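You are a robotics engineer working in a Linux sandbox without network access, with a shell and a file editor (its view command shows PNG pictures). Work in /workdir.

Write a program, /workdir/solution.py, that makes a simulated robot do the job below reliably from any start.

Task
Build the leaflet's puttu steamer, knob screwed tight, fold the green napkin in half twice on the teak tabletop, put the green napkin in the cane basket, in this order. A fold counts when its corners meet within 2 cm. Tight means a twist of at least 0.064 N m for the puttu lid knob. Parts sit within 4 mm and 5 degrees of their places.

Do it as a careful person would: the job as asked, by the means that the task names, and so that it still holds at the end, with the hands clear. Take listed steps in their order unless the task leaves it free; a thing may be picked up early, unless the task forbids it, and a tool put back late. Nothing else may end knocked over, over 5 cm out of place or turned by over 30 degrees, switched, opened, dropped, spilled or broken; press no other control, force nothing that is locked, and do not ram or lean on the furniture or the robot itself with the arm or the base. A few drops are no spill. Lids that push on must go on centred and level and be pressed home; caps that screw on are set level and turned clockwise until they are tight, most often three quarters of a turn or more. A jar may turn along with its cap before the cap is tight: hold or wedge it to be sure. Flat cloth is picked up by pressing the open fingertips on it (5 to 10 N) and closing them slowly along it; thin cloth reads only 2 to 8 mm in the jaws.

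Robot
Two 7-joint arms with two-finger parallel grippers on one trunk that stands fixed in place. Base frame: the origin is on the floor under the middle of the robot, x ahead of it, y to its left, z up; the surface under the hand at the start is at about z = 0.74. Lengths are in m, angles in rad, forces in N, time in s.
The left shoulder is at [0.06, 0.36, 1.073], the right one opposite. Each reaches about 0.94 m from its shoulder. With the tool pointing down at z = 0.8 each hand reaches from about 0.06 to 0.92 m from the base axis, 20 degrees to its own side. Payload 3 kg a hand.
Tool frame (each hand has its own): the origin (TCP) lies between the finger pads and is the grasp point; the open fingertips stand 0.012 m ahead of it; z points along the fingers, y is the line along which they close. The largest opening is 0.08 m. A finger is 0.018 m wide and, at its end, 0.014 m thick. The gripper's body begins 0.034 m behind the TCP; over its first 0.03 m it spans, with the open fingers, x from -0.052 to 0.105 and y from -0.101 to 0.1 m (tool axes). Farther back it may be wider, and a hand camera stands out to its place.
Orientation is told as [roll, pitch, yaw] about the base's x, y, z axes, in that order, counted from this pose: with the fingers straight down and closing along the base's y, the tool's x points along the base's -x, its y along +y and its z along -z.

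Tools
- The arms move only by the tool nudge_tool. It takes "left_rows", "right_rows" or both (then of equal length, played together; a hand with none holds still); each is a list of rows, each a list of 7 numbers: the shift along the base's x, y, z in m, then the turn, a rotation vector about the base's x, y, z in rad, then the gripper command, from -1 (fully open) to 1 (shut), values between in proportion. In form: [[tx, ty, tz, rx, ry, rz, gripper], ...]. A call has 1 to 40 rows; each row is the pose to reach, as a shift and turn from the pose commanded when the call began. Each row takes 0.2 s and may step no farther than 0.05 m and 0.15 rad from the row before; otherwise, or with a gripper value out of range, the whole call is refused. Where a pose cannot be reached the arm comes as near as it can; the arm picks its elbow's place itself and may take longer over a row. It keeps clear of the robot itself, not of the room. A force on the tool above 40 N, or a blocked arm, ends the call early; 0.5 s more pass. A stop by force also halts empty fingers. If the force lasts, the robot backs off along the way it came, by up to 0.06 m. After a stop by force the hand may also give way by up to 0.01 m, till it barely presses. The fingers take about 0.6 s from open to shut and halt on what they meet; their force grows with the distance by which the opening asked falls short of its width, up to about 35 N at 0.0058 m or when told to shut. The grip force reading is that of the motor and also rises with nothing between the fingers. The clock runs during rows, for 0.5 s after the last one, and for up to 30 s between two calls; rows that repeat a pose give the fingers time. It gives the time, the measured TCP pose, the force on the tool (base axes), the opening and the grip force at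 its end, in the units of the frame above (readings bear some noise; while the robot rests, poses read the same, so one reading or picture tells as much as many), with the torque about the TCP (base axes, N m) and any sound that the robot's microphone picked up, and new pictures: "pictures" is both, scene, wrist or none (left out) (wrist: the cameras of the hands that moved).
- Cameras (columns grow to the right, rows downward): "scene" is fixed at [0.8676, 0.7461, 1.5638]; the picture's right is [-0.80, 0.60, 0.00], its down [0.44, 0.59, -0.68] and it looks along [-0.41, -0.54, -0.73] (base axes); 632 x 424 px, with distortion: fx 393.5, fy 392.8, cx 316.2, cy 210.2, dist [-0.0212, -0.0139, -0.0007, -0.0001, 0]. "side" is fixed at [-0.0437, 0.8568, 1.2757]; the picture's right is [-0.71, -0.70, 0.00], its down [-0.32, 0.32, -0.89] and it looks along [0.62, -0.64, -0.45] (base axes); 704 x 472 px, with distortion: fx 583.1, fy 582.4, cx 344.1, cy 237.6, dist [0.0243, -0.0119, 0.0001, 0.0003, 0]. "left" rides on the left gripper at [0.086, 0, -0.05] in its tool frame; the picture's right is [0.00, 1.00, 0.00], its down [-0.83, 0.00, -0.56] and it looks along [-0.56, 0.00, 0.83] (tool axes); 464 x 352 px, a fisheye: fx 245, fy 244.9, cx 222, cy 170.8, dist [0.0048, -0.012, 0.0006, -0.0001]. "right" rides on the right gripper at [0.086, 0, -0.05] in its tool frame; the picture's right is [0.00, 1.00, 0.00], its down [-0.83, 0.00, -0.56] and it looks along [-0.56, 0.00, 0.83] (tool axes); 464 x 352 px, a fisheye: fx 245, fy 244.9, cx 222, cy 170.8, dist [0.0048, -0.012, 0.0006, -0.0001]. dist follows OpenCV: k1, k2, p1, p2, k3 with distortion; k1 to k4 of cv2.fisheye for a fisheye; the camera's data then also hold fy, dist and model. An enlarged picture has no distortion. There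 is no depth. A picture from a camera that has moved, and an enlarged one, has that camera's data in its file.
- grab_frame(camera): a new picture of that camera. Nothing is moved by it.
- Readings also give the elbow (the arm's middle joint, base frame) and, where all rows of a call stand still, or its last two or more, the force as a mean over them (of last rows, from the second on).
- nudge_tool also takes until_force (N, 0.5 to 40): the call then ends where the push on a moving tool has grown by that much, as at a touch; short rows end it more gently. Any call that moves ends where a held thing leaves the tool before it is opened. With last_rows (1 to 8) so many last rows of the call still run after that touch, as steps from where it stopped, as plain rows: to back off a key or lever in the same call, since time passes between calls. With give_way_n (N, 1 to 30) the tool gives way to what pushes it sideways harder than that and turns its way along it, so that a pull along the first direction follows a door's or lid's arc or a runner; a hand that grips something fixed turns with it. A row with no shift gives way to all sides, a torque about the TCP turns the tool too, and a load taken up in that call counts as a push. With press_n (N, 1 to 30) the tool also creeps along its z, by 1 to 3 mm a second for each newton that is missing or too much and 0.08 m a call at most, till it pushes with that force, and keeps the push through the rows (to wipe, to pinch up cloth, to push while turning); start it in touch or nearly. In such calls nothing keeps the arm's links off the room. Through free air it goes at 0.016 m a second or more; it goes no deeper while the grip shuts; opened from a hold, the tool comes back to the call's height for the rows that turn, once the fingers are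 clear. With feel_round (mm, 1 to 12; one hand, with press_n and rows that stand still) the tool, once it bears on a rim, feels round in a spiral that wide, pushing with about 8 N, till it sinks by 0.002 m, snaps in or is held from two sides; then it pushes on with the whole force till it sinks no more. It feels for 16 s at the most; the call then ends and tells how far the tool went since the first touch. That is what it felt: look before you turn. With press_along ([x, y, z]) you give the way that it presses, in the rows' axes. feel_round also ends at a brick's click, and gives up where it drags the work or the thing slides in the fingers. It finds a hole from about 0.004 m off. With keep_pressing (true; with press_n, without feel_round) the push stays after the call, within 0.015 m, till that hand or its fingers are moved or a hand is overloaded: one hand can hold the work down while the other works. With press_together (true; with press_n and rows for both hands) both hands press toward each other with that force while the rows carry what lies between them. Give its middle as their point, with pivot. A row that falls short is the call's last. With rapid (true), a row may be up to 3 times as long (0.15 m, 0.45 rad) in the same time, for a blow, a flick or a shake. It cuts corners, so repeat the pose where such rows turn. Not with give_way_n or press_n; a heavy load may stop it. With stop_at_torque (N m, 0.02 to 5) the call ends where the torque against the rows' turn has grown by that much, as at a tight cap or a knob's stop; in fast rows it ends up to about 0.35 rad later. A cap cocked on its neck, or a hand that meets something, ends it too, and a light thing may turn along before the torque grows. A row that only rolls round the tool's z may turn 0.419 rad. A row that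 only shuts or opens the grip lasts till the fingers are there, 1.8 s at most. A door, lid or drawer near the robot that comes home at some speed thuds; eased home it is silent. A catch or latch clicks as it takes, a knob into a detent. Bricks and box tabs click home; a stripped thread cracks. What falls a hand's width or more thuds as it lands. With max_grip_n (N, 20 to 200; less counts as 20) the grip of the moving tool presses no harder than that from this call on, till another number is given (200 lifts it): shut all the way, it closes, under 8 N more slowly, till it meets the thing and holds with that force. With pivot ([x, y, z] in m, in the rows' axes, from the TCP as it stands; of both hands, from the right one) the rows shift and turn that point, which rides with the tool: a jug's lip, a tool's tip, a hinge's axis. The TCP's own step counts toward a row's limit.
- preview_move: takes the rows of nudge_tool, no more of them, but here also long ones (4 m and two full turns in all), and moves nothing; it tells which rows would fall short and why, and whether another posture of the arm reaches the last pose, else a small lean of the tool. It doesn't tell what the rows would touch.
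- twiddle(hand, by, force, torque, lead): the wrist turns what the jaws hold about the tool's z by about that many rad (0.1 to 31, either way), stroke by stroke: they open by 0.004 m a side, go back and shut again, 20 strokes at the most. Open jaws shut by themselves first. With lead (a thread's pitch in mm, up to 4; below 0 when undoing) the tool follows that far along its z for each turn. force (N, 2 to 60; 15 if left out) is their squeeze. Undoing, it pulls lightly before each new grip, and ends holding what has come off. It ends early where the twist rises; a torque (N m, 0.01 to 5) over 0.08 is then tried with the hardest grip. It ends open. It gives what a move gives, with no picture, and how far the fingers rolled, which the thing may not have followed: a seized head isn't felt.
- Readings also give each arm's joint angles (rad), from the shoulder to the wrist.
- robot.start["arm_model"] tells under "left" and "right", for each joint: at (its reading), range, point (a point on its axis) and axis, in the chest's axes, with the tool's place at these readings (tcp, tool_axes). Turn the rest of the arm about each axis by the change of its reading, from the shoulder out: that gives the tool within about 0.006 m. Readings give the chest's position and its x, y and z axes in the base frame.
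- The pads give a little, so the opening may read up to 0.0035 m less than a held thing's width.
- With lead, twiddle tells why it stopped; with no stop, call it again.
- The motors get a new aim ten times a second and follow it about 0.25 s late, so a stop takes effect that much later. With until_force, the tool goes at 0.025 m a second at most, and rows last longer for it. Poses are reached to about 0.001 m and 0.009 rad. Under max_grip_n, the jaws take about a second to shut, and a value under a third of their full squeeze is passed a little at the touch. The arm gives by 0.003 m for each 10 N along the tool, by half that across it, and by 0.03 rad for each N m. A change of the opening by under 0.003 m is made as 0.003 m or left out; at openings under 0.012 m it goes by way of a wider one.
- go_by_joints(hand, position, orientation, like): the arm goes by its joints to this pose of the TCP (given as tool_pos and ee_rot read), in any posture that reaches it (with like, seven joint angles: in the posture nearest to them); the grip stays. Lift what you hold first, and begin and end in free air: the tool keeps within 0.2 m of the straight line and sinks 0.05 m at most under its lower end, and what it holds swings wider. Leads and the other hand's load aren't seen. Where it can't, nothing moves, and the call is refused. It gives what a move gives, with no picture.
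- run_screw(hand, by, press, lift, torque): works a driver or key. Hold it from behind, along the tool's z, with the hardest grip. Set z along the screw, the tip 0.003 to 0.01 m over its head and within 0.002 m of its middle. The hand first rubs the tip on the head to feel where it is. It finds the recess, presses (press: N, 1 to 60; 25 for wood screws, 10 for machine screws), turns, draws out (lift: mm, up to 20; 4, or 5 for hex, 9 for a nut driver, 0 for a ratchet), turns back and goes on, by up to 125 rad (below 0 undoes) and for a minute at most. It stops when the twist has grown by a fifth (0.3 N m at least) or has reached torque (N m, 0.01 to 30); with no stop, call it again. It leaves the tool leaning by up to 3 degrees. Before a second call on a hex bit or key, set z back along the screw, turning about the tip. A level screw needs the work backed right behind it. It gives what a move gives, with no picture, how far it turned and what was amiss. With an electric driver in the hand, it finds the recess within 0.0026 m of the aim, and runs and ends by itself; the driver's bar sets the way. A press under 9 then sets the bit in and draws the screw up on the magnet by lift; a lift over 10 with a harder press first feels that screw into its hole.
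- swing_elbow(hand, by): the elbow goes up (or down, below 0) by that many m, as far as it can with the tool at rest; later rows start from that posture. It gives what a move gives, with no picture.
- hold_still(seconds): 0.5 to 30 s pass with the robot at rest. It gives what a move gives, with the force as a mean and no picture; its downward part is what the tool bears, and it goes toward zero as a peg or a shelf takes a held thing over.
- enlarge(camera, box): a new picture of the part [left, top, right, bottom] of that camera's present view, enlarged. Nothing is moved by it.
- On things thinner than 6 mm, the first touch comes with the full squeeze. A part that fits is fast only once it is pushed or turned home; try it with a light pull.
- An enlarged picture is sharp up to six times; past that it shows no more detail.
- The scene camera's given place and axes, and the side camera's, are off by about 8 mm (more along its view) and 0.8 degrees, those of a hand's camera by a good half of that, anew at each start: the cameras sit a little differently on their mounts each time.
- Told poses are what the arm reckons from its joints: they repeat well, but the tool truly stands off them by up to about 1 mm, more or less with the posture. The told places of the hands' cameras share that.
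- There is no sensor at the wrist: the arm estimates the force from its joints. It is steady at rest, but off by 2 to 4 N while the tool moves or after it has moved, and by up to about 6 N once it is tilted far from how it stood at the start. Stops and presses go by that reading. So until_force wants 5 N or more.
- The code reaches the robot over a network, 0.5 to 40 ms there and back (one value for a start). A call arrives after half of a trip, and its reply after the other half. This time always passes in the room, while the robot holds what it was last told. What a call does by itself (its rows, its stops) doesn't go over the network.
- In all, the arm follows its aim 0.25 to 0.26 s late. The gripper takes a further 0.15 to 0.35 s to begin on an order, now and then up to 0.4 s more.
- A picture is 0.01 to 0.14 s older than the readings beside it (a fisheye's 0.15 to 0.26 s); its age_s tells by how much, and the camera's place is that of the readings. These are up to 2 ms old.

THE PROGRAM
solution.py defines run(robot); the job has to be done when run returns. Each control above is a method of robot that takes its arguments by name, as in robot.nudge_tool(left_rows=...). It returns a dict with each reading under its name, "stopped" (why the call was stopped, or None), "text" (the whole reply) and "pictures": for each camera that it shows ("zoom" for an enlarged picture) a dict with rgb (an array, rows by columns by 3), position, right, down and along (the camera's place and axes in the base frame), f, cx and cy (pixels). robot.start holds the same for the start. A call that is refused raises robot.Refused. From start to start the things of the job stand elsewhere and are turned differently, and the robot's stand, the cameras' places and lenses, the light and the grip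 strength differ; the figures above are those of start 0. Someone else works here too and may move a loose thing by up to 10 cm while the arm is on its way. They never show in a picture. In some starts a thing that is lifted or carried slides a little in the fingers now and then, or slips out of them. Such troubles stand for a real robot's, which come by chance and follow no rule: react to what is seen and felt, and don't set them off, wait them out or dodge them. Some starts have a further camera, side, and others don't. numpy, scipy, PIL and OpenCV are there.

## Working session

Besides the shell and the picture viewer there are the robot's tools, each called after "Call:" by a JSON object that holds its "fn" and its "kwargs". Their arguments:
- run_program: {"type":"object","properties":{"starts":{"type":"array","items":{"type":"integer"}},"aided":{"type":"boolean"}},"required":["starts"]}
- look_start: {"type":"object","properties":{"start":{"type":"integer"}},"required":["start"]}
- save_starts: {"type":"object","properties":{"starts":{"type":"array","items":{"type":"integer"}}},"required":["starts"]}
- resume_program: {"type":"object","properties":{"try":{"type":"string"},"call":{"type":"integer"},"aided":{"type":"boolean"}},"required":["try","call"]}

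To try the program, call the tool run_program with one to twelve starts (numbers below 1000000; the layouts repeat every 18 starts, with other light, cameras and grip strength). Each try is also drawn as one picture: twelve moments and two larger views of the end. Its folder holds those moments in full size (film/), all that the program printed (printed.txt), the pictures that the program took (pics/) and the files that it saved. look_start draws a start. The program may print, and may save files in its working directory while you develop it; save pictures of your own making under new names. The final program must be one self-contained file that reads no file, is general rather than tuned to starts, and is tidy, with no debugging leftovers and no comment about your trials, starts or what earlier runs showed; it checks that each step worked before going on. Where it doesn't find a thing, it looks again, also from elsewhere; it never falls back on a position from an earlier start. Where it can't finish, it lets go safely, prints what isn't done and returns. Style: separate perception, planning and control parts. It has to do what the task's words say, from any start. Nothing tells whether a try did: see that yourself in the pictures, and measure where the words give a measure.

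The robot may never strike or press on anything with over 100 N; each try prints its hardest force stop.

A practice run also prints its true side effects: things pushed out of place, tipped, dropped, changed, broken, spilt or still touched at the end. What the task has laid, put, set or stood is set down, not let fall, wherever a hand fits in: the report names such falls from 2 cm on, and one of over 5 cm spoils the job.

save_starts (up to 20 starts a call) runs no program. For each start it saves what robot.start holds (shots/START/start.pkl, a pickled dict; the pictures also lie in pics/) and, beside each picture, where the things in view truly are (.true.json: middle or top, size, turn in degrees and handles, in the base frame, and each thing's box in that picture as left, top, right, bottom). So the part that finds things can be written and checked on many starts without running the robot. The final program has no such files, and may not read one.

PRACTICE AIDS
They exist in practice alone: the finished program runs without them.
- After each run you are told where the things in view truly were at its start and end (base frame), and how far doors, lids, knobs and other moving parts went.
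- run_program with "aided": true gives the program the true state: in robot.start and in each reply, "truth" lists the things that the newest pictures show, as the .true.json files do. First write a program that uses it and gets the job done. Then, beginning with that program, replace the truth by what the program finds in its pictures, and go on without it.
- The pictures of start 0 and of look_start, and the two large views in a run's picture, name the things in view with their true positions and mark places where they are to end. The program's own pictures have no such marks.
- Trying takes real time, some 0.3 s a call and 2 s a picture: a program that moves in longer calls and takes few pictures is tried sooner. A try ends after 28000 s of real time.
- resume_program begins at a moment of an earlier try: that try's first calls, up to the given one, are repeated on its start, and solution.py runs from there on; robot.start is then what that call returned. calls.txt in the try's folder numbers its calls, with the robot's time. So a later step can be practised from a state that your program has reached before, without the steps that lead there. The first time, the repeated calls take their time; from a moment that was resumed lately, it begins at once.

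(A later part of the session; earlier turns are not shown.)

```bash
cd /workdir; cat src/66_cloth.py
```

```text
# ---------------------------------------------------------------------------
# Control: the napkin
# ---------------------------------------------------------------------------

PINCH_FORCE, STROKING_FORCE, HOLDING_FORCE, TAUT_FORCE = 8, 4, 5, 5
LEAST_CLOTH, MOST_CLOTH = 0.0008, 0.006
CLOSING_DIP = 0.015
MOST_SKEW = 0.009
MOST_MOVES, FUSSY_LAYS, FUSSY_FOLDS = 30, 5, 2


class Folder:
    """Spreads the napkin, folds it and puts it in the basket.

    It is spread by hanging it from pinches and laying it down again. The first fold is made by hanging it from
    the ends of a midline, the second by carrying one end over onto the other. `folds` holds a frame for each
    fold made, whose x the fold faces.
    """

    def __init__(self, pilot):
        self.pilot, self.rig, self.room = pilot, pilot.rig, pilot.room
        self.folds, self.shunned, self.lips = [], [], []
        self.lay_count, self.fold_count, self.stroked_faults, self.last_share = 0, 0, np.inf, 0.0

    def see(self, points):
        self.view = self.pilot.look(points, 0.07, (0.52, 0.46, 0.58), (1.5, 1.35, 1.2))
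        napkin = Napkin(Plan(self.view, points.min(axis=0) - 0.09, points.max(axis=0) + 0.09, TABLE + 0.002), self.room.front)
        self.room.napkin = napkin.outline[::10]
        return napkin

    def look(self):
        """The napkin as it lies now, sought where it was last known to be and then over the whole table."""
        sightings = itertools.chain([self.room.napkin], map(rough_napkin, self.pilot.overviews()))
        for points in filter(len, sightings):
            with contextlib.suppress(StepFailed):
                for _ in range(2):
                    napkin = self.see(points)
                    if napkin.whole:
                        return napkin
                    points = self.room.napkin
        raise StepFailed("the napkin cannot be seen whole")

    def find_basket(self):
        room = self.room
        room.basket = find_basket(self.pilot.look(room.basket @ (BASKET.corners * (1.3, 1.3, 1)), 0.08, (0.52, 0.46, 0.58), (1.5, 1.35, 1.2, 1.05)))

    def approach(self, picks, opening):
        """Bring the open hands just over their pinches; two hands come in from their own sides."""
        rig, space = self.rig, self.pilot.space()
        if len(picks) == 1:
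            self.pilot.park(other(*picks))
        for hand, pick in picks.items():
            aside = (vec(0, 0.06 if hand == "left" else -0.06, 0) + 0.05 * level(pick.R[:, 0])) * (len(picks) - 1)
            options = [space.lifted(hand, pick.shifted(aside * share), height) for share in (1, 0.5, 0) for height in (0.9, 0.98, 0.85)]
            self.pilot.travel(hand, options[np.argmax(space.ease(hand, options, FULL_OPENING)[0].clip(None, 0.5))])
        rig.opening.update({hand: opening for hand in picks})
        rig.glide({hand: [pick.raised(0.06)] for hand, pick in picks.items()})

    def work_jaws(self, hands, openings, ahead, dip=0.0):
        """Take the fingers through the openings.

        The hands follow along ahead, so that the trailing fingers stay in place, and tip so as to dip the leading ones.
        """
        rig, steps = self.rig, {}
        for hand in hands:
            shares = (np.array(openings) - rig.opening[hand]) / (openings[-1] - rig.opening[hand])
            change = np.r_[ahead * (openings[-1] - rig.opening[hand]) / 2, dip * np.cross(UP, ahead)]
            steps[hand] = [(rig.pose(hand).nudged(share * change), opening) for share, opening in zip(shares, openings)]
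        return rig.play(steps, go_on=True)

    def pinch(self, carry):
        """Press the fingertips on the cloth and close them."""
        rig, hang, picks = self.rig, carry.hang, carry.picks
        rig.glide({hand: [pick.raised(0.003)] for hand, pick in picks.items()}, within=0.0014, lever=0.16, speed=0.12)
        unloaded, opening = rig.loads(picks), hang.opening
        for attempt in range(5):
            rig.bear_down(unloaded, PINCH_FORCE, 0.003 * (attempt == 0))
            openings = np.linspace(opening, 0.014, int(max(opening - 0.014, 0) / (0.005 if hang.pinned else 0.009)) + 1)[1:]
            jammed = self.work_jaws(picks, [*openings, 0.0, 0.0], hang.edge.R[:, 0] * hang.pinned, CLOSING_DIP * (attempt == 0))["stopped"]
            opening = min(map(rig.width, picks))
            if not jammed or opening < 0.012:
                break
            rig.opening.update({hand: rig.width(hand) for hand in picks})
        for _ in range(3):
            if max(map(rig.width, picks)) > MOST_CLOTH:
                rig.jaws(picks, 0.0, 0.0)
        if not self.holding(picks):
            raise StepFailed("a pinch came up empty")

    def holding(self, hands):
        return all(self.rig.width(hand) > LEAST_CLOTH for hand in hands)

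    def draw_taut(self, carry):
        """Part the hands till the held edge pulls; gives the span at which it is straight but not strained."""
        rig = self.rig
        tops = {hand: path[:1] for hand, path in carry.descent(carry.widest_span()).items()}
        pulled = rig.follow(tops, speed=0.02, until_force=TAUT_FORCE)["stopped"]
        return max(carry.hang.span, norm(rig.pose("left").p - rig.pose("right").p) - 0.015 * bool(pulled))

    def smooth_out(self, carry, ahead):
        """Open the fingers on the cloth: the trailing ones stay in place while the leading ones stroke it out ahead."""
        rig, space, hands = self.rig, self.pilot.space(), list(carry.sides)
        openings = (carry.hang.opening - 0.008,) * carry.hang.pinned + (0.044, 0.034)
        widest = next((opening for opening in openings if has_way_ahead(space, list(map(rig.pose, hands)), ahead, opening)), PARTING)
        if not carry.hang.pinned:
            rig.bear_down(rig.loads(hands), STROKING_FORCE, 0.003)
        self.work_jaws(hands, [*np.arange(0.012, widest - 0.003, 0.008), widest, widest], ahead)

    def brush_out(self, hands, ahead):
        """Let go of an edge that is curled back over the cloth, and brush it out flat as far as there is room."""
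        rig, space = self.rig, self.pilot.space()
        poses = [rig.pose(hand) for hand in hands]
        opening, way = next((choice for choice in ((BRUSH_OPENING, BRUSH), (PARTING, BRUSH), (PARTING, BRUSH / 2))
                             if has_way_ahead(space, poses, ahead, *choice)), (PARTING, 0.0))
        slope = poses[0].R[:, 1] * np.sign(poses[0].R[:, 1] @ ahead)
        self.work_jaws(hands, [*np.arange(0.014, opening - 0.003, 0.008), opening, opening], slope)
        rig.follow({hand: [rig.pose(hand).shifted(ahead * way)] for hand in hands}, speed=0.04)

    def press_out(self, hang, sides):
        """Hold the cloth down with one finger of each hand, which stays in place, and stroke it out backward with the other."""
        rig, poses = self.rig, {hand: pinching(self.room, hang, side) for hand, side in sides.items()}
        rig.opening.update({hand: PRESS_OPENING for hand in sides})
        rig.follow({hand: [pose.raised(0.035)] for hand, pose in poses.items()}, rest=2)
        rig.glide({hand: [pose.raised(0.006)] for hand, pose in poses.items()}, within=0.002, lever=0.16, speed=0.06)
        rig.bear_down(rig.loads(sides), HOLDING_FORCE, 0.002)
        openings, steps = np.r_[np.linspace(PRESS_OPENING, FULL_OPENING, 10), FULL_OPENING, FULL_OPENING], {}
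        for hand in sides:
            start = rig.pose(hand)
            way = -start.R[:, 1] * np.sign(start.R[:, 1] @ hang.edge.R[:, 0])
            steps[hand] = [(start.shifted(way * (reached - PRESS_OPENING) / 2), asked) for reached, asked in itertools.pairwise(openings)]
        rig.play(steps, go_on=True)
        self.let_go(sides)

    def let_go(self, hands):
        """Part the fingers, if they are still shut, and raise them off the cloth."""
        rig = self.rig
        if min(rig.opening[hand] for hand in hands) < PARTING:
            rig.jaws(hands, 0.014, PARTING, PARTING)
        rig.follow({hand: [rig.pose(hand).raised(0.045)] for hand in hands}, speed=0.1)

    def withdraw(self, hands):
        rig = self.rig
        if min(rig.pose(hand).p[2] for hand in hands) < TABLE + 0.05 or min(rig.opening[hand] for hand in hands) < PARTING:
            self.let_go(hands)
        rig.opening.update({hand: FULL_OPENING for hand in hands})
        rig.follow({hand: [rig.pose(hand).shifted(0.04 * level(rig.pose(hand).R[:, 0]) + UP * 0.08)] for hand in hands})

    def miss(self, paths, stop):
        return max(norm(path[stop].p - self.rig.pose(hand).p) for hand, path in paths.items())

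    def lower(self, carry, descent):
        """Follow the descent; where the hands cannot, they go back down the way that they came."""
        self.rig.follow(descent, speed=0.12, rest=1, go_on=True)
        if self.miss(descent, -1) > 0.02:
            trail = {hand: [carry.picks[hand].raised(0.015), *hoist, *descent[hand]] for hand, hoist in carry.hoist.items()}
            nearest = min(range(len(next(iter(trail.values())))), key=lambda stop: self.miss(trail, stop))
            self.rig.follow({hand: path[max(0, nearest - 1)::-1] for hand, path in trail.items()}, speed=0.12, go_on=True)
            raise StepFailed("the hands could not follow their way")
        if not self.holding(descent):
            raise StepFailed("the napkin slipped out of the fingers")

    def peel(self, carry):
        """Raise a pinned edge a little; it is put down again unless the table is bare where it lay."""
        rig, hands = self.rig, list(carry.sides)
        rig.follow(carry.peel, speed=0.08, rest=1, go_on=True)
        covered = [green_share(self.pilot.glance(hand), spots) for hand, spots in carry.vacated.items() if len(spots) > 50]
        if not self.holding(hands) or max(covered, default=0) > 0.1:
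            rig.follow(carry.hands([carry.held.raised(0.02), carry.held.raised(0.004)], carry.hang.span), speed=0.08, go_on=True)
            self.smooth_out(carry, carry.held.R[:, 0])
            raise StepFailed("a layer stayed on the table")

    def carry_out(self, carry):
        """Take the napkin up and lay it down as planned; if that fails, it is set down and let go."""
        hang, hands, hoist = carry.hang, list(carry.sides), carry.hoist
        turning_over, ahead = isinstance(carry, Turnover), carry.lay.end.R[:, 0]
        self.approach(carry.picks, hang.opening)
        try:
            self.pinch(carry)
            if turning_over:
                self.peel(carry)
            self.rig.follow(hoist, speed=0.1 if hang.pinned else 0.16, rest=0 if turning_over else 4, go_on=True)
            if not turning_over:
                self.room.napkin = carry.lay.end @ hang.footprint
            is_up = self.holding(hands) and self.miss(hoist, -1) < 0.01
            self.lower(carry, carry.descent(self.draw_taut(carry) if hang.slack and is_up else hang.span))
            if turning_over:
                self.let_go(hands)
                for start, _ in carry.pressings:
                    self.press_out(start, carry.sides)
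            elif hang.flipped:
                self.brush_out(hands, ahead)
            else:
                self.smooth_out(carry, ahead)
        finally:
            self.withdraw(hands)

    def stroke(self, hand, path):
        """Pass the shut fingers just over the cloth."""
        rig, (first, last) = self.rig, path
        self.approach({hand: first}, 0.0)
        rig.glide({hand: [first.raised(0.02)]}, within=0.001)
        rig.follow({hand: [first, last, last.raised(0.03)]}, speed=0.06)
        rig.opening[hand] = FULL_OPENING
        rig.follow({hand: [last.raised(0.1)]})

    def open_flaps(self, lines):
        hand = LOOKER
        for line in lines:
            if stroke := plan_stroke(self.pilot.space(), line, hand):
                hand = stroke[0]
                self.lips.append(line[1])
                self.stroke(*stroke)

    def iron(self, napkin):
        for hang, sides in plan_ironing(self.pilot.space(), napkin, self.folds):
            self.approach({hand: pinching(self.room, hang, side) for hand, side in sides.items()}, PRESS_OPENING)
            try:
                self.press_out(hang, sides)
            finally:
                self.withdraw(sides)

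    def relay(self, carry):
        """Lay the napkin out anew; the next hang has to be another one than this."""
        if carry is None:
            self.shunned = []
            raise StepFailed("the hands have no room to take the napkin")
        hang, end = carry.hang, carry.lay.end
        self.shunned.append(hang)
        self.lay_count, self.stroked_faults = self.lay_count + 1, np.inf
        self.carry_out(carry)
        self.shunned, self.lips = [replace(hang, edge=end)], [end @ vec(0.03, hang.offset + way * hang.width / 2, 0) for way in (1, -1)]

    def improve(self, napkin):
        """One move on a napkin that is not folded: spread it, open its corners or, once it is flat, fold it."""
        space, carry = self.pilot.space(), None
        skimming = napkin.share < min(0.7, self.last_share + 0.03)
        self.last_share = 0.0 if skimming else napkin.share
        if napkin.is_folded(0):
            sheet = Sheet(napkin)
            lines, faults = stroke_lines(sheet), (sheet.gaps[:, 1:] - 0.008).clip(0).sum()
            if lines and faults < 0.6 * self.stroked_faults and sheet.gaps.max() > FLAT_ENOUGH:
                self.stroked_faults = faults
                self.open_flaps(lines)
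                return
            carry = plan_first_fold(space, sheet, FLAT_ENOUGH + 0.001 * np.clip(self.lay_count - 3, 0, 2), self.lips, self.lay_count < FUSSY_LAYS)
            if carry:
                self.fold_once(carry)
                return
            carry = plan_smoothing(space, sheet, self.shunned)
        self.relay(carry or plan_spreading(space, napkin, self.shunned, skimming))

    def fold_once(self, carry):
        self.carry_out(carry)
        napkin, self.shunned, self.fold_count = self.look(), [], self.fold_count + 1
        if not napkin.is_folded(1) or (self.fold_count <= FUSSY_FOLDS and skew(napkin, carry.lay.end) > MOST_SKEW):
            raise StepFailed("the corners of the first fold do not meet")
        self.folds = [carry.lay.end]
        self.iron(napkin)

    def fold_again(self, napkin):
        carry = plan_second_fold(self.pilot.space(), napkin, self.folds[0], self.shunned)
        if carry is None:
            self.folds = []
            raise StepFailed("the hands have no room for the second fold")
        self.shunned.append(carry.hang)
        self.carry_out(carry)
        self.folds, self.shunned = [*self.folds, carry.fold], []
        self.iron_if_folded()

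    def iron_if_folded(self):
        napkin = self.look()
        if napkin.is_folded(len(self.folds)):
            self.iron(napkin)

    def stow(self, napkin):
        carry = plan_stowing(self.pilot.space(), napkin, self.folds)
        if carry is None:
            self.folds = []
            raise StepFailed("the hands have no room to put the napkin in the basket")
        self.carry_out(carry)
        self.folds = [carry.lay.end @ carry.hang.edge.inverse() @ fold for fold in self.folds]
        self.iron_if_folded()

    def advance(self):
        """Look at the napkin and make the next move; tells whether it lies folded in the basket."""
        napkin = self.look()
        while self.folds and not napkin.is_folded(len(self.folds)):
            print(f"Fold {len(self.folds)} is not neat and has to be made again.")
            self.folds.pop()
        if len(self.folds) == 2:
            self.find_basket()
            if self.room.in_basket(napkin.outline).all():
                return True
        (self.improve, self.fold_again, self.stow)[len(self.folds)](napkin)
        return False

    def fold_and_stow(self):
        for _ in range(MOST_MOVES):
            try:
                if self.advance():
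                    return
            except StepFailed as trouble:
                print(f"Handling the napkin: {trouble}.")
        raise StepFailed("the napkin did not come to lie folded in the basket")
```

```bash
cd /workdir; cat src/46_lays.py src/48_folding.py
```

```text
# ---------------------------------------------------------------------------
# Planning: hanging the napkin up and laying it down
# ---------------------------------------------------------------------------

PINCH_OPENING, PARTING = 0.05, 0.024
TOUCH_HEIGHT = 0.0135
BRUSH, BRUSH_OPENING, RAKE = 0.04, 0.04, 0.25
NARROWEST_SPAN, WIDEST_SPAN = 0.122, 0.42
JAMMING_REACH = 0.45
PRESS_OPENING, PRESS_DIP = 0.012, 0.035


@dataclass(frozen=True, eq=False)
class Hang:
    """A way to hang the napkin from both ends of a line, or from one point where the span is 0.

    The edge is the level pose of the line's middle, with x toward the side that is to lead when the cloth is laid.
    Length, width and offset (along y) are those of the hanging cloth, which is taut somewhere between the span and
    the span plus the slack. The tools tip by the dip, so that a finger on the bare table bears as well as one on
    the cloth, tip further by the rake as they come down, and lean apart by their splays. Pinned, the trailing finger holds the layers in place while the
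    leading one closes. Flipped, the cloth comes down on its other face.
    """
    edge: Pose
    span: float
    length: float
    width: float
    slack: float = 0.0
    offset: float = 0.0
    opening: float = PINCH_OPENING
    dip: float = 0.015
    rake: float = 0.0
    splays: tuple = None
    pinned: bool = False
    flipped: bool = False

    def reversed(self):
        """The same hang with the other face leading."""
        return replace(self, edge=self.edge @ frame(np.zeros(3), np.pi), offset=-self.offset, dip=-self.dip, rake=-RAKE, flipped=True)

    @property
    def points(self):
        return self.edge @ np.outer((0.5, -0.5), (0, self.span, 0))

    @property
    def is_hem(self):
        return self.span > 0.2 and self.slack < 0.05

    def apart(self, other):
        return min(norm(self.points - other.points[::way]).max() for way in (1, -1))

    @property
    def footprint(self):
        x, y = np.meshgrid(np.linspace(-self.length, 0.02, 9), np.linspace(-0.5, 0.5, 9))
        return np.c_[x.ravel(), y.ravel() * self.width + self.offset, np.zeros(x.size)]


def along(edge, ahead, height=0.0):
    return edge @ frame(vec(ahead, 0, height), 0)


def hang_between(first, second, length, width, **details):
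    """The hang whose leading side lies to the right of the way from the second point to the first."""
    edge = frame(at_height((first + second) / 2, TABLE), heading(first - second) - np.pi / 2)
    return Hang(edge, norm(level(first - second)), length, width, **details)


def fingertips(tool, opening):
    return tool @ np.array(list(itertools.product((-0.009, 0.012), (-opening / 2 - 0.016, opening / 2 + 0.016), (FINGERTIP,))))


def pinching(room, hang, side):
    """The tool pose, camera outward, at one end (side 1 or -1) of the hang's line."""
    splay = hang.splays[side < 0] if hang.splays else np.interp(hang.span, (0.0, NARROWEST_SPAN, 0.15, 0.21), (0.0, 0.2, 0.2, 0.0))
    axes = turn(vec(0, hang.dip, 0)) @ pointing_down(-side * np.pi / 2, (0, -side * splay))
    tool = hang.edge @ Pose(vec(FINGERTIP * hang.dip, side * hang.span / 2, TOUCH_HEIGHT + 0.0075 * abs(splay) + 0.011 * abs(hang.dip)), axes)
    return tool.raised(room.floor(fingertips(tool, hang.opening)).max() - TABLE)


def pressing(hang, beyond):
    """The hangs of the hands before and after they open: one finger holds the cloth down, the other strokes it out backward, so far beyond the line."""
    sweep = FULL_OPENING - PRESS_OPENING
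    start = replace(hang, edge=along(hang.edge, sweep + 0.02 - beyond), opening=PRESS_OPENING, dip=PRESS_DIP)
    return start, replace(start, edge=along(start.edge, -sweep / 2), opening=FULL_OPENING)


@dataclass(frozen=True, eq=False)
class Lay:
    """The frame where the held edge ends, and how far behind it the cloth hangs at first.

    A ploughing lay lets the lower hem hang down beyond the table's front edge and draws it over that edge,
    which opens corners that are turned under.
    """
    end: Pose
    run: float
    merit: float = 0.0
    plough: bool = False

    def edges(self, length):
        """The frames that the held edge passes as the cloth is drawn out and down."""
        if self.plough:
            stops = [(-self.run, length + 0.04), (-self.run, length - 0.05), (0.15 - self.run, length - 0.08), (-0.13, 0.14)]
        else:
            stops = [(0.035 - self.run, length + 0.03), (0.14 - self.run, length - 0.04)]
        return [along(self.end, x, z - TOUCH_HEIGHT) for x, z in [*stops, (0, 0.035), (0, TOUCH_HEIGHT + 0.004)]]


@dataclass(frozen=True, eq=False)
class Carry:
    """A hang with its hands {hand: side}, its lay, and the turn from the one to the other."""
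    space: Space
    hang: Hang
    sides: dict
    lay: Lay = None
    sweep: float = 0.0

    def hands(self, edges, span, rake=0.0):
        """The paths of the hands that hold the edge in these frames."""
        hangs = [replace(self.hang, edge=edge, span=span, dip=self.hang.dip + np.interp(edge.p[2] - TABLE, (0.03, 0.13), (rake, 0))) for edge in edges]
        return {hand: [self.space.relaxed(hand, pinching(self.space.room, hang, side)) for hang in hangs] for hand, side in self.sides.items()}

    @property
    def picks(self):
        return {hand: pinching(self.space.room, self.hang, side) for hand, side in self.sides.items()}

    @property
    def held(self):
        """The frame of the edge once the fingers have closed."""
        return along(self.hang.edge, -self.hang.pinned * self.hang.opening / 2)

    @property
    def hoist(self):
        """The paths from the pinches to where the cloth hangs ready to be laid."""
        hang, top = self.hang, self.lay.edges(self.hang.length)[0].p
        edge = along(self.held, -0.02 * hang.pinned)
        clear = at_height(edge.p, top[2] - 0.02)
        count = int(max(abs(self.sweep) / 0.3, norm(top - clear) / 0.15)) + 1
        edges = [edge.raised(0.03 + 0.015 * hang.pinned), Pose((edge.p + 2 * clear) / 3, edge.R)]
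        edges += [frame(clear + share * (top - clear), heading(edge.R[:, 0]) + share * self.sweep) for share in np.linspace(0, 1, count + 1)]
        return self.hands(edges, hang.span)

    def descent(self, span):
        return self.hands(self.lay.edges(self.hang.length), span, self.hang.rake)

    def is_free(self):
        """Whether the hands can go the whole way."""
        hoist, descent = self.hoist, self.descent(self.hang.span)
        return self.space.path_ease({hand: hoist[hand] + descent[hand] for hand in self.sides}, 0.0) > 0

    def widest_span(self):
        """The span up to which the hands can be parted and still lay the cloth."""
        spans = self.hang.span + self.hang.slack * np.linspace(1, 0, 5)
        return next((span for span in spans if self.space.path_ease(self.descent(span), 0.03) > 0), self.hang.span)


def has_way_ahead(space, poses, ahead, opening, beyond=0.0):
    """Whether the hands can open ahead, the trailing fingers staying in place, and go on beyond that without meeting anything."""
    ends = [pose.shifted(ahead * (opening / 2 + beyond)) for pose in poses]
    floors = [space.room.floor(fingertips(end, opening + 0.008)).max() - space.room.floor(fingertips(pose, 0.0)).max() for pose, end in zip(poses, ends)]
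    return max(floors) <= 0 and space.hand_room(ends, opening).min() > 0.005


def table_lays(room, hang, drag, on_teak):
    """The lays after which the cloth lies free on the table."""
    lane = (room.basket.p[1] + room.board.p[1]) / 2
    x, y, angles = (grid.ravel() for grid in np.meshgrid(room.front + np.arange(0.1, 0.36, 0.015), lane + np.arange(-0.15, 0.35, 0.02),
                                                         np.arange(48) * np.pi / 24))
    turns = turn(np.outer(angles, UP))
    ends = np.c_[x, y, np.full(len(x), TABLE)] + turns[:, :, 0] * hang.length / 2
    rim = hang.footprint[np.pad(np.zeros((7, 7), bool), 1, constant_values=True).ravel()]
    covered = ends[:, None] + rim @ turns.transpose(0, 2, 1)
    free = room.is_open_table(covered, 0.008).all(axis=1) & ~room.in_basket(covered, 0.008).any(axis=1)
    for pose in room.parts.values():
        free &= norm((covered - pose.p)[..., :2]).min(axis=1) > 0.09
    if on_teak:
        free &= ~room.on_board(covered, 0.012).any(axis=1)
    ends, turns, covered = ends[free], turns[free], covered[free]
    swept = covered - turns[:, None, :, 0] * (drag + 0.03)
    merits = -3 * room.on_board(covered, 0.02).mean(axis=1) - 3 * room.in_basket(swept, 0.01).mean(axis=1)
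    merits -= 0.3 * room.in_basket(covered, 0.03).any(axis=1) + 0.3 * ~room.is_open_table(covered, 0.025).all(axis=1)
    merits -= 3 * (~room.is_open_table(swept) & (swept[..., 0] > room.front)).mean(axis=1)
    return [Lay(Pose(end, R), hang.length + drag + 0.07, merit) for end, R, merit in zip(ends, turns, merits)]


def ploughing(room, hang, lays, gain):
    """Those of the lays that lead away from the table's front edge, begun beyond that edge."""
    ploughs = []
    for lay in lays:
        ahead = lay.end.R[0, 0]
        run = ((lay.end @ hang.footprint[8::9])[:, 0].max() - 0.02 * ahead - room.front + 0.025) / max(ahead, 0.01)
        if ahead > 0.95 and run < hang.length + 0.16:
            ploughs.append(replace(lay, run=run, merit=lay.merit + gain, plough=True))
    return ploughs


def thinned(lays, count):
    """So many of the lays, spread over all headings, the better ones first."""
    groups = {}
    for lay in sorted(lays, key=lambda lay: -lay.merit - 0.3 * np.sin(9973 * lay.end.p.sum())):
        groups.setdefault((round(heading(lay.end.R[:, 0]), 2), lay.plough), []).append(lay)
    return [lay for row in itertools.zip_longest(*groups.values()) for lay in row if lay][:count]


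def hold_eases(space, hangs, sides):
    """For each hang, how easily the hands {hand: side} can be at the ends of its line."""
    eases, joints = [], {}
    for hand, side in sides.items():
        poses = [pinching(space.room, hang, side) for hang in hangs]
        ease, joints[hand] = (space.ease if len(sides) == 2 else space.lone_ease)(hand, poses, hangs[0].opening)
        eases.append(ease)
    if len(sides) == 2:
        eases += [space.mutual_ease(joints), np.array([10 * (sides["left"] * hang.edge.R[1, 1] + 0.3) for hang in hangs])]
    return np.min(eases, axis=0)


def pick_eases(space, hangs, sides):
    """As hold_eases, but the fingertips of each hand have to bear on one surface.

    Close to its shoulder, a finger that slides under pressure tends to jam, above all if it slides outward.
    """
    tips = np.array([[fingertips(pinching(space.room, hang, side), hang.opening) for side in sides.values()] for hang in hangs])
    even = (np.ptp(space.room.floor(tips), axis=2) == 0) & space.room.is_open_table(tips.mean(axis=2), 0.012)
    outward = (tips.mean(axis=2) - [space.arms[hand].shoulder for hand in sides]) * (1, 1, 0)
    slides = np.array([-hang.edge.R[:, 0] * hang.pinned for hang in hangs])
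    jams = (norm(outward) < JAMMING_REACH) & ((unit(outward) * slides[:, None]).sum(axis=2) > 0.2)
    sliding = np.where(jams, 0.02, np.interp(norm(outward), (0.4, 0.48), (0.16, 1))).min(axis=1)
    return np.where(even.all(axis=1), np.minimum(hold_eases(space, hangs, sides), sliding), -1)


def stroke_eases(space, hangs, sides):
    """As hold_eases, but the fingertips have to be clear of the board and of the basket's rim."""
    tips = np.array([[fingertips(pinching(space.room, hang, side), hang.opening) for side in sides.values()] for hang in hangs])
    return np.where(np.ptp(space.room.floor(tips), axis=(1, 2)) == 0, hold_eases(space, hangs, sides) + 0.1, -1)


def hand_choices(hang):
    if hang.span:
        return [{"left": side, "right": -side} for side in (1, -1)]
    return [{hand: side} for hand in HANDS for side in (1, -1)]


def best_pick_eases(space, hangs):
    return np.max([pick_eases(space, hangs, sides) for sides in hand_choices(hangs[0])], axis=0)


def lay_options(carry, lays):
    """For each of the lays that the hands can make, its number, the ease, and the carry completed with it."""
    space, hang, eases = carry.space, carry.hang, []
    for edges in ([along(lay.end, 0.015, 0.004) for lay in lays], [lay.edges(hang.length)[0] for lay in lays]):
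        rated = {hand: space.ease(hand, path, 0.03) for hand, path in carry.hands(edges, hang.span + hang.slack / 2, hang.rake).items()}
        joints = {hand: rows for hand, (_, rows) in rated.items()}
        eases += [ease for ease, _ in rated.values()] + ([space.mutual_ease(joints)] if hang.span else [])
    ease, (hand, pick) = np.min(eases, axis=0), next(iter(carry.picks.items()))
    arm = space.arms[hand]
    rough = arm.yaw(joints[hand]) - arm.yaw(arm.solve([pick])[0])
    sweeps = rough + wrap(np.array([heading(lay.end.R[:, 0]) for lay in lays]) - heading(hang.edge.R[:, 0]) - rough)
    return [(i, ease[i], replace(carry, lay=lays[i], sweep=sweeps[i])) for i in np.flatnonzero(ease > 0)]


def plan_carry(space, hang, lays, sequel=None):
    """The best way to carry the hang to one of the lays, or None; sequel rates lays by what is to follow them."""
    choices = [(sides, ease) for sides in hand_choices(hang) if (ease := pick_eases(space, [hang], sides)[0]) > 0]
    lays = thinned(lays(), 700 if hang.span else 300) if choices else []
    options = [(i, 0.7 * ease + pick_ease - 0.1 * abs(carry.sweep) + carry.lay.merit, carry)
               for sides, pick_ease in choices if lays for i, ease, carry in lay_options(Carry(space, hang, sides), lays)]
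    if not options:
        return None
    _, merits, carries = zip(*sorted(options, key=lambda option: option[0])[:260])
    merits = np.array(merits) + (sequel([carry.lay for carry in carries]) if sequel else 0)
    for i in np.argsort(-merits)[:min(25, np.isfinite(merits).sum())]:
        if carries[i].is_free():
            return carries[i]
    return None


def first_feasible(space, hangs, lays, sequel=None):
    for hang in hangs:
        carry = plan_carry(space, hang, functools.partial(lays, hang), sequel and functools.partial(sequel, hang))
        if carry:
            return carry
    return None


# ---------------------------------------------------------------------------
# Planning: folding the napkin and stowing it
# ---------------------------------------------------------------------------

CREASE_INSET, CREASE_OPENING, FOLD_DRAG = 0.018, 0.065, 0.04
LOOP, LOOP_OPENING, LOOP_DIP = 0.042, 0.052, 0.04
OVERSHOOT = vec(0.005, 0.001)
LOOSE_INSET, JOINED_INSET = 0.026, 0.012
LEANS = ((0.0, 0.15), (0.15, 0.0), (0.0, 0.3), (0.15, 0.15), (0.3, 0.0), (0.2, 0.3))


def edge_hang(loose, joined, middle, leans):
    """The hang from loops of all layers at an edge of the folded napkin.

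    The edge runs from loose corners to an end of the first fold; the leans are those of the left and the right hand.
    """
    across, span = unit(level(joined - loose)), norm(joined - loose) - LOOSE_INSET - JOINED_INSET
    outward = np.cross(across, UP) * np.sign(np.cross(across, UP) @ (loose - middle))
    edge = frame(at_height(loose + across * (LOOSE_INSET + span / 2), TABLE), heading(outward))
    return Hang(along(edge, LOOP_OPENING / 2 - LOOP), span, HALF - 0.025, HALF, opening=LOOP_OPENING, dip=LOOP_DIP,
                splays=leans if outward[0] > 0 else leans[::-1], pinned=True)


@dataclass(frozen=True, eq=False)
class Turnover(Carry):
    """A fold made by carrying the held edge over onto the opposite one; the lay's end is where the pinches come down.

    First the napkin is drawn back by the lay's run, which brings a far edge within reach.
    """

    @property
    def start(self):
        return along(self.held, self.lay.run)

    @property
    def peel(self):
        """The paths that raise the pinched edge and leave the rest of the cloth where it is."""
        return self.hands([along(self.held, -0.004, 0.018), along(self.held, -0.022, 0.045)], self.hang.span)

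    @property
    def vacated(self):
        """For each hand, points of the table that are bare once it has peeled a pinned edge off it."""
        x, y = (grid.ravel() for grid in np.meshgrid(np.linspace(0.004, 0.03, 14), np.linspace(-0.02, 0.02, 20)))
        spots = {hand: self.held @ np.c_[x, side * self.hang.span / 2 + y, 0 * x] for hand, side in self.sides.items()}
        return {hand: points[self.space.room.is_open_table(points, 0.005)] for hand, points in spots.items()}

    @property
    def hoist(self):
        return self.hands([along(self.start, -0.012, 0.03)] * bool(self.lay.run) + [along(self.start, -0.022, 0.045)], self.hang.span)

    def descent(self, span):
        """An arch so low that the lying half is not pulled."""
        way = norm(self.lay.end.p - self.start.p)
        arch = [(0.045, 0.07), (0.09, 0.105), (way / 2, 0.125), (way - 0.075, 0.1), (way - 0.03, 0.06), (way - 0.005, 0.025), (way, 0.005)]
        return self.hands([self.start.blend(self.lay.end, gone / way).raised(height) for gone, height in arch], span)

    @property
    def drawn_back(self):
        return replace(self.hang, edge=along(self.start, -0.012, 0.03), opening=0.0)

    @property
    def landing(self):
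        return replace(self.hang, edge=self.lay.end, opening=0.0)

    @property
    def pressings(self):
        """The strokes that unroll the loops once they have been put down."""
        return [pressing(self.landing, beyond) for beyond in (LOOP - 0.026, LOOP + 0.004)]

    @property
    def pressed(self):
        return self.pressings[-1][1]

    @property
    def fold(self):
        return self.start.blend(self.lay.end, 0.5)


def turnover(space, taken, target, leans, drag):
    """The turnover from one edge (loose end, joined end) of the strip to the other."""
    middle = (taken.mean(axis=0) + target.mean(axis=0)) / 2
    hang, under = (edge_hang(*edge, middle, leans) for edge in (taken, target))
    to_loose = np.sign(under.edge.R[:, 1] @ (target[0] - target[1]))
    end = under.edge @ frame(vec(OVERSHOOT[0] - LOOP_OPENING / 2, to_loose * (OVERSHOOT[1] + (under.span - hang.span) / 2), 0), np.pi)
    left = 1 if hang.edge.R[0, 0] > 0 else -1
    return Turnover(space, hang, {"left": left, "right": -left}, Lay(along(end, drag), drag))


def turnover_merits(space, options):
    """For each turnover, how well it can be made: easy for the arms, with upright tools and no dragging."""
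    room, eases = space.room, np.full(len(options), -1.0)
    lying = np.array([option.fold @ option.hang.footprint for option in options])
    free = ~(room.on_board(lying, 0.005) | room.in_basket(lying, 0.005) | ~room.is_open_table(lying)).any(axis=1)
    for left in (1, -1):
        chosen = np.flatnonzero(free & [left * option.hang.edge.R[0, 0] > 0.8 for option in options])
        eases[chosen] = 1.0
        for stage, rate in (("hang", pick_eases), ("landing", hold_eases), ("pressed", stroke_eases), ("drawn_back", hold_eases)):
            if len(chosen):
                eases[chosen] = np.minimum(eases[chosen], rate(space, [getattr(options[i], stage) for i in chosen], {"left": left, "right": -left}))
                chosen = chosen[eases[chosen] > 0]
    costs = np.array([2 * sum(option.hang.splays) + 7 * option.lay.run for option in options])
    return np.where(eases > 0, 3 * eases.clip(None, 0.7) - costs, -np.inf)


def plan_first_fold(space, sheet, tolerance, lips, strict):
    """The fold hung from a midline, laid on the teak where the second fold can be made.

    The hem that lands underneath has to be flat and should have none of the lips, points where the cloth
    has been bent upward, or it would be tucked in.
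    """
    def sequel(least, _, lays):
        best = np.full(len(lays), -np.inf)
        edges = np.array([[(0.024 - HALF, way * HALF, 0), (0.02, way * HALF, 0)] for way in (1, -1)])
        for drag, (taken, target), leans in itertools.product((0.0, 0.04, 0.08, 0.12), (edges, edges[::-1]), LEANS[:3]):
            if best.max() < 1.6 - 6 * drag or not drag:
                best = np.maximum(best, turnover_merits(space, [turnover(space, lay.end @ taken, lay.end @ target, leans, drag) for lay in lays]))
        return np.where(best > least, best, -np.inf)

    def lays(hang):
        return [lay for lay in table_lays(space.room, hang, FOLD_DRAG, True) if abs(lay.end.R[1, 0]) > 0.85]

    ranked = []
    for k, (start, end) in enumerate(HEMS[:, [0, -1]]):
        under, over = sheet.gaps[k].max(), sheet.gaps[k - 2].max()
        lip_count = sum(norm(sheet.place(HEMS[k]) - lip).min() < 0.06 for lip in lips)
        if under < tolerance and over < tolerance + 0.004 and sheet.gaps.max() < tolerance + 0.012 and not (strict and lip_count):
            hang = hang_between(*sheet.place(np.outer((0.5, -0.5), end - start)), HALF + FINGERTIP - CREASE_OPENING / 2, NAPKIN_SIDE,
                                opening=CREASE_OPENING, dip=0.0)
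            ranked.append((under + 0.5 * over + 0.008 * lip_count, replace(hang, span=hang.span - 2 * CREASE_INSET)))
    hangs = [hang for _, hang in sorted(ranked, key=lambda entry: entry[0])]
    return first_feasible(space, hangs, lays, functools.partial(sequel, 0.3)) or first_feasible(space, hangs, lays, functools.partial(sequel, -2))


def skew(napkin, fold):
    """How much nearer to the first fold one loose corner lies than the other."""
    return np.ptp(napkin.corners_round(fold)[2:] @ fold.R[:, 0])


def plan_second_fold(space, napkin, fold, shunned):
    """The turnover of a napkin whose first fold faces the x of that frame; it brings the loose corners exactly together."""
    ends = napkin.corners_round(fold)[[[3, 0], [2, 1]]]
    options = [turnover(space, *edges, *way) for edges in (ends, ends[::-1]) for way in itertools.product(LEANS, np.arange(0, 0.17, 0.02))]
    ranked = []
    for option, merit in zip(options, turnover_merits(space, options)):
        tried = sum(option.hang.apart(hang) < 0.06 for hang in shunned)
        if np.isfinite(merit):
            ranked.append((merit - 0.7 * tried + 0.2 * option.hang.edge.R[0, 0], option))
    return next((option for _, option in sorted(ranked, key=lambda entry: -entry[0]) if option.is_free()), None)


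def loose_first(corners, folds):
    """The corners of the folded napkin, those away from its first fold first."""
    return sorted(corners, key=lambda corner: corner @ folds[0].R[:, 0])


def plan_ironing(space, napkin, folds):
    """The strokes, each a hang and its hand {hand: side}, that flatten the loose corners of the folded napkin."""
    strokes = []
    for corner in loose_first(napkin.corners_round(folds[-1])[2:], folds)[:3 - len(folds)]:
        inward = heading(folds[-1].R @ (np.sign((napkin.middle - corner) @ folds[-1].R) * (1, 1, 0)))
        ranked = []
        for angle, beyond, splay in itertools.product((0.0, -0.3, 0.3, -0.6, 0.6), (0.002, -0.006), (0.0, -0.2, 0.2)):
            stroke = pressing(Hang(frame(at_height(corner, TABLE), inward + angle), 0.0, 0.0, 0.0, splays=(splay, splay)), beyond)
            ranked += [(min(ease, 0.5) - 0.5 * abs(angle) - abs(splay) + 20 * beyond + 0.1 * (LOOKER in sides), stroke[0], sides)
                       for sides in hand_choices(stroke[0]) if (ease := stroke_eases(space, stroke[::-1], sides).min()) > 0.1]
        if ranked:
            strokes.append(max(ranked, key=lambda entry: entry[0])[1:])
    return strokes


class Stowing(Lay):
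    """A lay that lets the lower edge down outside the basket and draws it in over the rim, so that its layers trail flat."""

    def edges(self, length):
        stops = [(-0.02, length + 0.05), (-0.015, length + 0.012), (0.04, length - 0.005), (0.085, length - 0.04), (0.115, 0.085), (self.run - 0.02, 0.05)]
        return [along(self.end, x - self.run, z - TOUCH_HEIGHT) for x, z in [*stops, (self.run, 0.032), (self.run, TOUCH_HEIGHT + 0.004)]]


def plan_stowing(space, napkin, folds):
    """The carry that takes the napkin by loops at its second fold, away from the loose corners, and lays it squarely in the basket."""
    lays = [Stowing(space.room.basket @ frame(np.zeros(3), quarter * np.pi / 2 + angle) @ frame(vec(0.05, side, 0), 0), 0.05 + BASKET.size[0] / 2,
                    -5 * abs(angle) - 20 * abs(side))
            for quarter, angle, side in itertools.product(range(4), (-0.16, -0.08, 0, 0.08, 0.16), (-0.008, 0, 0.008))]
    edge = loose_first(napkin.corners_round(folds[1])[:2], folds)
    hangs = [edge_hang(*edge, napkin.middle, leans) for leans in LEANS]
    return first_feasible(space, [*hangs, replace(hangs[0], span=0.0, splays=None)], lambda _: lays)
```

```bash
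cd /workdir; cat src/60_rig.py; cat tmp/c_common.py; cat tmp/cl_short.py tmp/e_c4.py
```

```text
# ---------------------------------------------------------------------------
# Control: the robot's calls
# ---------------------------------------------------------------------------

ROW_TIME = 0.2
MAX_ROWS = 40
ARM_STIFFNESS = 4500


class Rig:
    """The robot with its latest readings, moved by absolute poses."""

    def __init__(self, robot):
        self.robot = robot
        self.readings = dict(robot.start)
        chest = Pose(np.array(self.readings["chest position"]), np.array(self.readings["chest axes"]).T)
        self.arms = {hand: ArmModel(robot.start["arm_model"][hand], chest) for hand in HANDS}
        self.opening = {hand: FULL_OPENING if self.width(hand) > 0.02 else 0.0 for hand in HANDS}

    def call(self, control, **arguments):
        try:
            reply = getattr(self.robot, control)(**arguments)
        except self.robot.Refused as refusal:
            raise StepFailed(f"{control} was refused: {refusal}") from refusal
        self.readings.update(reply)
        return reply

    def pose(self, hand):
        axes = Rotation.from_euler("xyz", self.readings[hand + "_ee_rot"]).as_matrix() @ FINGERS_DOWN
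        return Pose(np.array(self.readings[hand + "_tool_pos"]), axes)

    def joints(self, hand):
        return np.array(self.readings[hand + "_joint angles"])

    def width(self, hand):
        return self.readings[hand + "_grip_width"]

    def force(self, hand):
        return np.array(self.readings[hand + "_wrist_force"])

    def wait(self, seconds):
        self.call("hold_still", seconds=seconds)

    def play(self, steps, go_on=False, **options):
        """Play {hand: [(pose, opening), ...]} and give the last reply; with go_on, a loss of what is held does not end it."""
        total, done = len(next(iter(steps.values()))), 0
        while True:
            rows = {}
            for hand, row_goals in steps.items():
                start = self.pose(hand)
                rows[hand] = np.array([np.r_[pose.p - start.p, turn_vector(pose.R @ start.R.T), 1 - 2 * opening / FULL_OPENING]
                                       for pose, opening in row_goals[done:done + MAX_ROWS]])
                if done and norm(rows[hand][0, :3]) > 0.045:
                    return self.play({hand: [(self.pose(hand).blend(goals[done][0], 0.5), goals[done][1]), *goals[done:]]
                                      for hand, goals in steps.items()}, go_on, **options)
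            turned = np.max([norm(r[:, 3:6]) for r in rows.values()], axis=0)
            count = int(np.argmax(turned > 2.8)) or len(turned)
            reply = self.call("nudge_tool", **{hand + "_rows": r[:count].tolist() for hand, r in rows.items()}, **options)
            lost = go_on and re.search(r"row (\d+).*left the tool", reply["stopped"] or "")
            done += int(lost[1]) if lost else count
            for hand, row_goals in steps.items():
                self.opening[hand] = row_goals[done - 1][1]
            if lost:
                reply["stopped"] = None
            if done == total or reply["stopped"] or "out of reach" in reply["text"]:
                return reply

    def follow(self, paths, speed=0.2, spin=0.6, rest=0, **options):
        """Take the hands through their waypoints {hand: [pose, ...]} together."""
        steps = {hand: [] for hand in paths}
        legs = {hand: list(itertools.pairwise([self.pose(hand), *path])) for hand, path in paths.items()}
        for leg in zip(*legs.values()):
            seconds = max(max(norm(b.p - a.p) / speed, norm(turn_vector(b.R @ a.R.T)) / spin) for a, b in leg)
            count = max(1, int(np.ceil(seconds / ROW_TIME - 0.1)))
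            for hand, (a, b) in zip(paths, leg):
                steps[hand] += [(a.blend(b, (i + 1) / count), self.opening[hand]) for i in range(count)]
        return self.play({hand: rows + rows[-1:] * rest for hand, rows in steps.items()}, **options)

    def glide(self, paths, within=0.003, lever=0.06, **options):
        """As follow, but the hands have to arrive; a small miss is corrected. A miss in angle counts with the lever."""
        for _ in range(3):
            reply = self.follow(paths, **options)
            paths = {hand: path[-1:] for hand, path in paths.items()}
            miss = max(max(norm(self.pose(hand).p - goal.p), lever * norm(turn_vector(self.pose(hand).R @ goal.R.T)))
                       for hand, (goal,) in paths.items())
            if reply["stopped"] or miss < within or "out of reach" in reply["text"]:
                break
        if reply["stopped"] or miss > 0.006:
            raise StepFailed(f"a hand did not get to its place ({reply['stopped'] or 'out of reach'})")

    def move(self, hand, *path, **options):
        return self.glide({hand: path}, **options)

    def swing(self, hand, pose):
        """Go to a pose in free air, by the joints where the arm has to change its posture."""
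        joints, margin = (x[0] for x in self.arms[hand].solve([pose]))
        if margin < 0:
            raise StepFailed(f"the {hand} hand cannot reach {np.round(pose.p, 2)}")
        angles = Rotation.from_matrix(pose.R @ FINGERS_DOWN).as_euler("xyz")
        self.call("go_by_joints", hand=hand, position=pose.p.tolist(), orientation=angles.tolist(), like=joints.tolist())

    def loads(self, hands):
        return {hand: self.force(hand)[2] for hand in hands}

    def bear_down(self, unloaded, force, gap):
        """Press the fingertips, which stand over a surface by about the gap, on it till the loads {hand: load} have grown by that force."""
        for step in range(7):
            missing = {hand: force - self.force(hand)[2] + idle for hand, idle in unloaded.items()}
            if max(map(abs, missing.values())) < 0.35 * force:
                return
            depths = {hand: np.clip(missing[hand] / ARM_STIFFNESS, -0.002, 0.002) + gap * (step == 0) for hand in missing}
            self.play({hand: [(self.pose(hand).raised(-depth), self.opening[hand])] for hand, depth in depths.items()}, go_on=True)

    def jaws(self, hands, *openings, **options):
        """Take the fingers of the hands through the openings."""
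        return self.play({hand: [(self.pose(hand), opening) for opening in openings] for hand in hands}, go_on=True, **options)


SH={'n':0}
def corners(): return np.array(TRUTH['green napkin']['own_corners'])
def snap(g):
    g.call('grab_frame',camera='scene'); return corners()
mm=lambda x:np.round(1000*np.asarray(x)).astype(int).tolist()
def wrist(g,name,hands=HANDS,box=(110,90,340,350)):
    for h in hands: cv2.imwrite(name+h[0]+'.png',g.call('enlarge',camera=h,box=list(box))['pictures']['zoom']['rgb'][:,:,::-1])
def spread(c): return sorted(mm([norm(c[i]-c[j]) for i,j in itertools.combinations(range(4),2)]))
_look=Folder.look
def look(F):
    KEEP[0]=False; N=_look(F); SH['n']+=1; name=SH['name']='n%02d'%SH['n']; SH['N']=N; SH['view']=F.view; keep(name,F.view); extra=''
    c=corners() if 'green napkin' in TRUTH else None
    if N.is_folded(0) and c is not None:
        S=Sheet(N); ideal=S.place(SQUARE*HALF); k=[int(np.argmin(norm(c-p))) for p in ideal]
        extra='sheet '+' '.join('%d:s%.0f/d%.0f/z%.0f'%(k[i],1000*s,1000*norm(level(c[k[i]]-ideal[i])),1000*(c[k[i],2]-F.room.floor(c[k[i]]))-1) for i,s in sorted(enumerate(S.shortfall(SQUARE*HALF)),key=lambda e:k[e[0]]))+' hems %s'%mm(S.gaps[:,1:-1].max(axis=1))
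    elif (F.folds or SH.get('kind') in('fold','turn','stow')) and c is not None: extra='d %s z %s'%(spread(c),mm(c[:,2]-.741))
    cv2.imwrite(name+'.png',draw_nap(N,F.view,TRUTH))
    if F.folds or SH.get('kind')=='fold': zoom_at(F.rig,name+'_s',N.middle,.24 if len(F.folds)<2 else .14)
    log('LOOK',name,'%.2f'%N.share,'f%d'%len(F.folds),int(N.is_folded(len(F.folds))),mm(bounding_rectangle(N.outline)[1]),extra,'#%d'%F.rig.ncall,'t%.0f'%F.rig.readings['time'],'real %.0f'%(time.time()-T0)); return N
Folder.look=look
_co=Folder.carry_out
def carry_out(F,C):
    name=SH['name']; H=C.hang; im=draw_nap(SH['N'],SH['view'],TRUTH,list(H.points)); D=lambda q:np.degrees(heading(q.R[:,0]))
    kind='turn' if isinstance(C,Turnover) else 'stow' if H.pinned else 'fold' if H.length<.2 else 'one' if not H.span else 'thru' if H.slack>.041 else 'hem'
    SH['kind']=kind; kind+='P'*C.lay.plough+'F'*H.flipped+'S'*(H.opening==SKIM_OPENING)
    log(' PLAN',kind,'span %.3f'%H.span,'%.0f>%.0f'%(D(H.edge),D(C.lay.end)),mm(C.lay.end.p[:2]-[F.room.front,0]),'run %.2f'%C.lay.run,H.splays or '',''.join(h[0] for h in C.sides))
    cv2.putText(im,'%s %.0f>%.0f'%(kind,D(H.edge),D(C.lay.end)),(90,im.shape[0]-8),0,.8,(255,255,255),2); cv2.imwrite(name+'.png',im)
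    _co(F,C)
Folder.carry_out=carry_out
_stroke=Folder.open_flaps
def stroke(F,lines):
    im=draw_nap(SH['N'],SH['view'],TRUTH); I=lambda p:tuple(np.round(SH['N'].plan.cells(np.array(p))).astype(int)); ok=[]
    for l in lines:
        s=plan_stroke(F.pilot.space(),l,'left'); ok.append(s[0][0] if s else '-'); cv2.arrowedLine(im,I(l[0]),I(l[1]),(255,255,0) if s else (0,0,255),1)
    cv2.imwrite(SH['name']+'.png',im); log(' STROKE',''.join(ok)); _stroke(F,lines)
Folder.open_flaps=stroke
_iron=Folder.iron
def iron(F,N):
    log(' IRON'); _iron(F,N)
Folder.iron=iron
_bd=Rig.bear_down; BD=[]
def bd(g,unl,force,gap):
    n=g.ncall; _bd(g,unl,force,gap); BD[:]=[g.ncall-n,[round(1000*(g.pose(h).p[2]-TABLE)) for h in unl],[round(g.force(h)[2]-u) for h,u in unl.items()]]
Rig.bear_down=bd
_po=Folder.press_out
def po(F,H,sides):
    _po(F,H,sides); log('  press',''.join(h[0] for h in sides),*BD)
Folder.press_out=po
_skew=skew
def skew(N,f):
    r=_skew(N,f); log('  skew',mm(r)); return r
_taut=Folder.draw_taut
def taut(s,c):
    r=_taut(s,c); log('  taut %.3f -> %.3f'%(c.hang.span,r)); return r
Folder.draw_taut=taut
_pinch=Folder.pinch
def pinch(s,c):
    try: _pinch(s,c)
    finally: log('  pinch',[s.rig.width(h) for h in c.sides],'z',[round(1000*float(s.rig.pose(h).p[2]-c.picks[h].p[2]),1) for h in c.sides],'#%d'%s.rig.ncall)
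Folder.pinch=pinch
_brush=Folder.brush_out
def brush(s,hands,ahead):
    p=s.rig.pose(hands[0]).p; _brush(s,hands,ahead); log('  brush %.3f open %.3f'%((s.rig.pose(hands[0]).p-p)@ahead,s.rig.opening[hands[0]]))
Folder.brush_out=brush
_share=green_share
def green_share(v,p):
    r=_share(v,p); log('  covered %.2f'%r); return r
def short_survey(P):
    R=P.room; o=P.overlook()
    V=P.look_round(R.board @ (BOARD.corners * (1.15, 1.5, 1)), 0.02, (0.42, 0.38, 0.46), (1.2, 1.35, 1.05), 3)
    board=fit({BOARD:R.board},[o]+V,(.012,.008,.005,.003,.002,.0015),mount=P.mount)[BOARD]
    vars(R).update(vars(find_room(o)), board=board, napkin=rough_napkin(o)); R.parts={S:tpose(S) for S in PARTS}
    log('mount',P.mount.error*1000,'front',R.front)
def move_pot(P):
    g=P.rig; R=P.room; L='left'; site=building_site(P.space()); S=P.space([POT]); pot=R.parts[POT]
    ys=ALL_ROUND; a=[Pose(pot.p+UP*.091,pointing_down(y)) for y in ys]; b=[Pose(site+UP*.091,pointing_down(y)) for y in ys]
    ea,eb=S.ease(L,a,.05)[0],S.ease(L,b,.05)[0]; i=np.argmax(np.minimum(ea,eb))
    g.jaws([L],.01); P.travel(L,a[i].raised(.06)); g.move(L,a[i],speed=.08); g.jaws([L],.03,.04,.05,.08)
    g.move(L,a[i].raised(.15)); g.move(L,b[i].raised(.15)); g.move(L,b[i].raised(.015)); g.follow({L:[b[i].raised(-.015)]},until_force=6)
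    g.jaws([L],.015); g.move(L,b[i].raised(.12)); g.jaws([L],.08)
    R.parts[POT]=Pose(site,np.eye(3))
def print(*a): log('PRINT',*a); builtins.print(*a)
KEEP=[False]
def seed(P): return int(os.getcwd().split('start')[-1])
@guarded
def run(P):
    short_survey(P); move_pot(P); F=Folder(P)
    for i in range(24):
        if time.time()-T0>(1750 if not F.folds else 2250): break
        try:
            if F.advance(): log('STOWED',spread(corners())); return
        except StepFailed as e: print(e)
    F.look()
```

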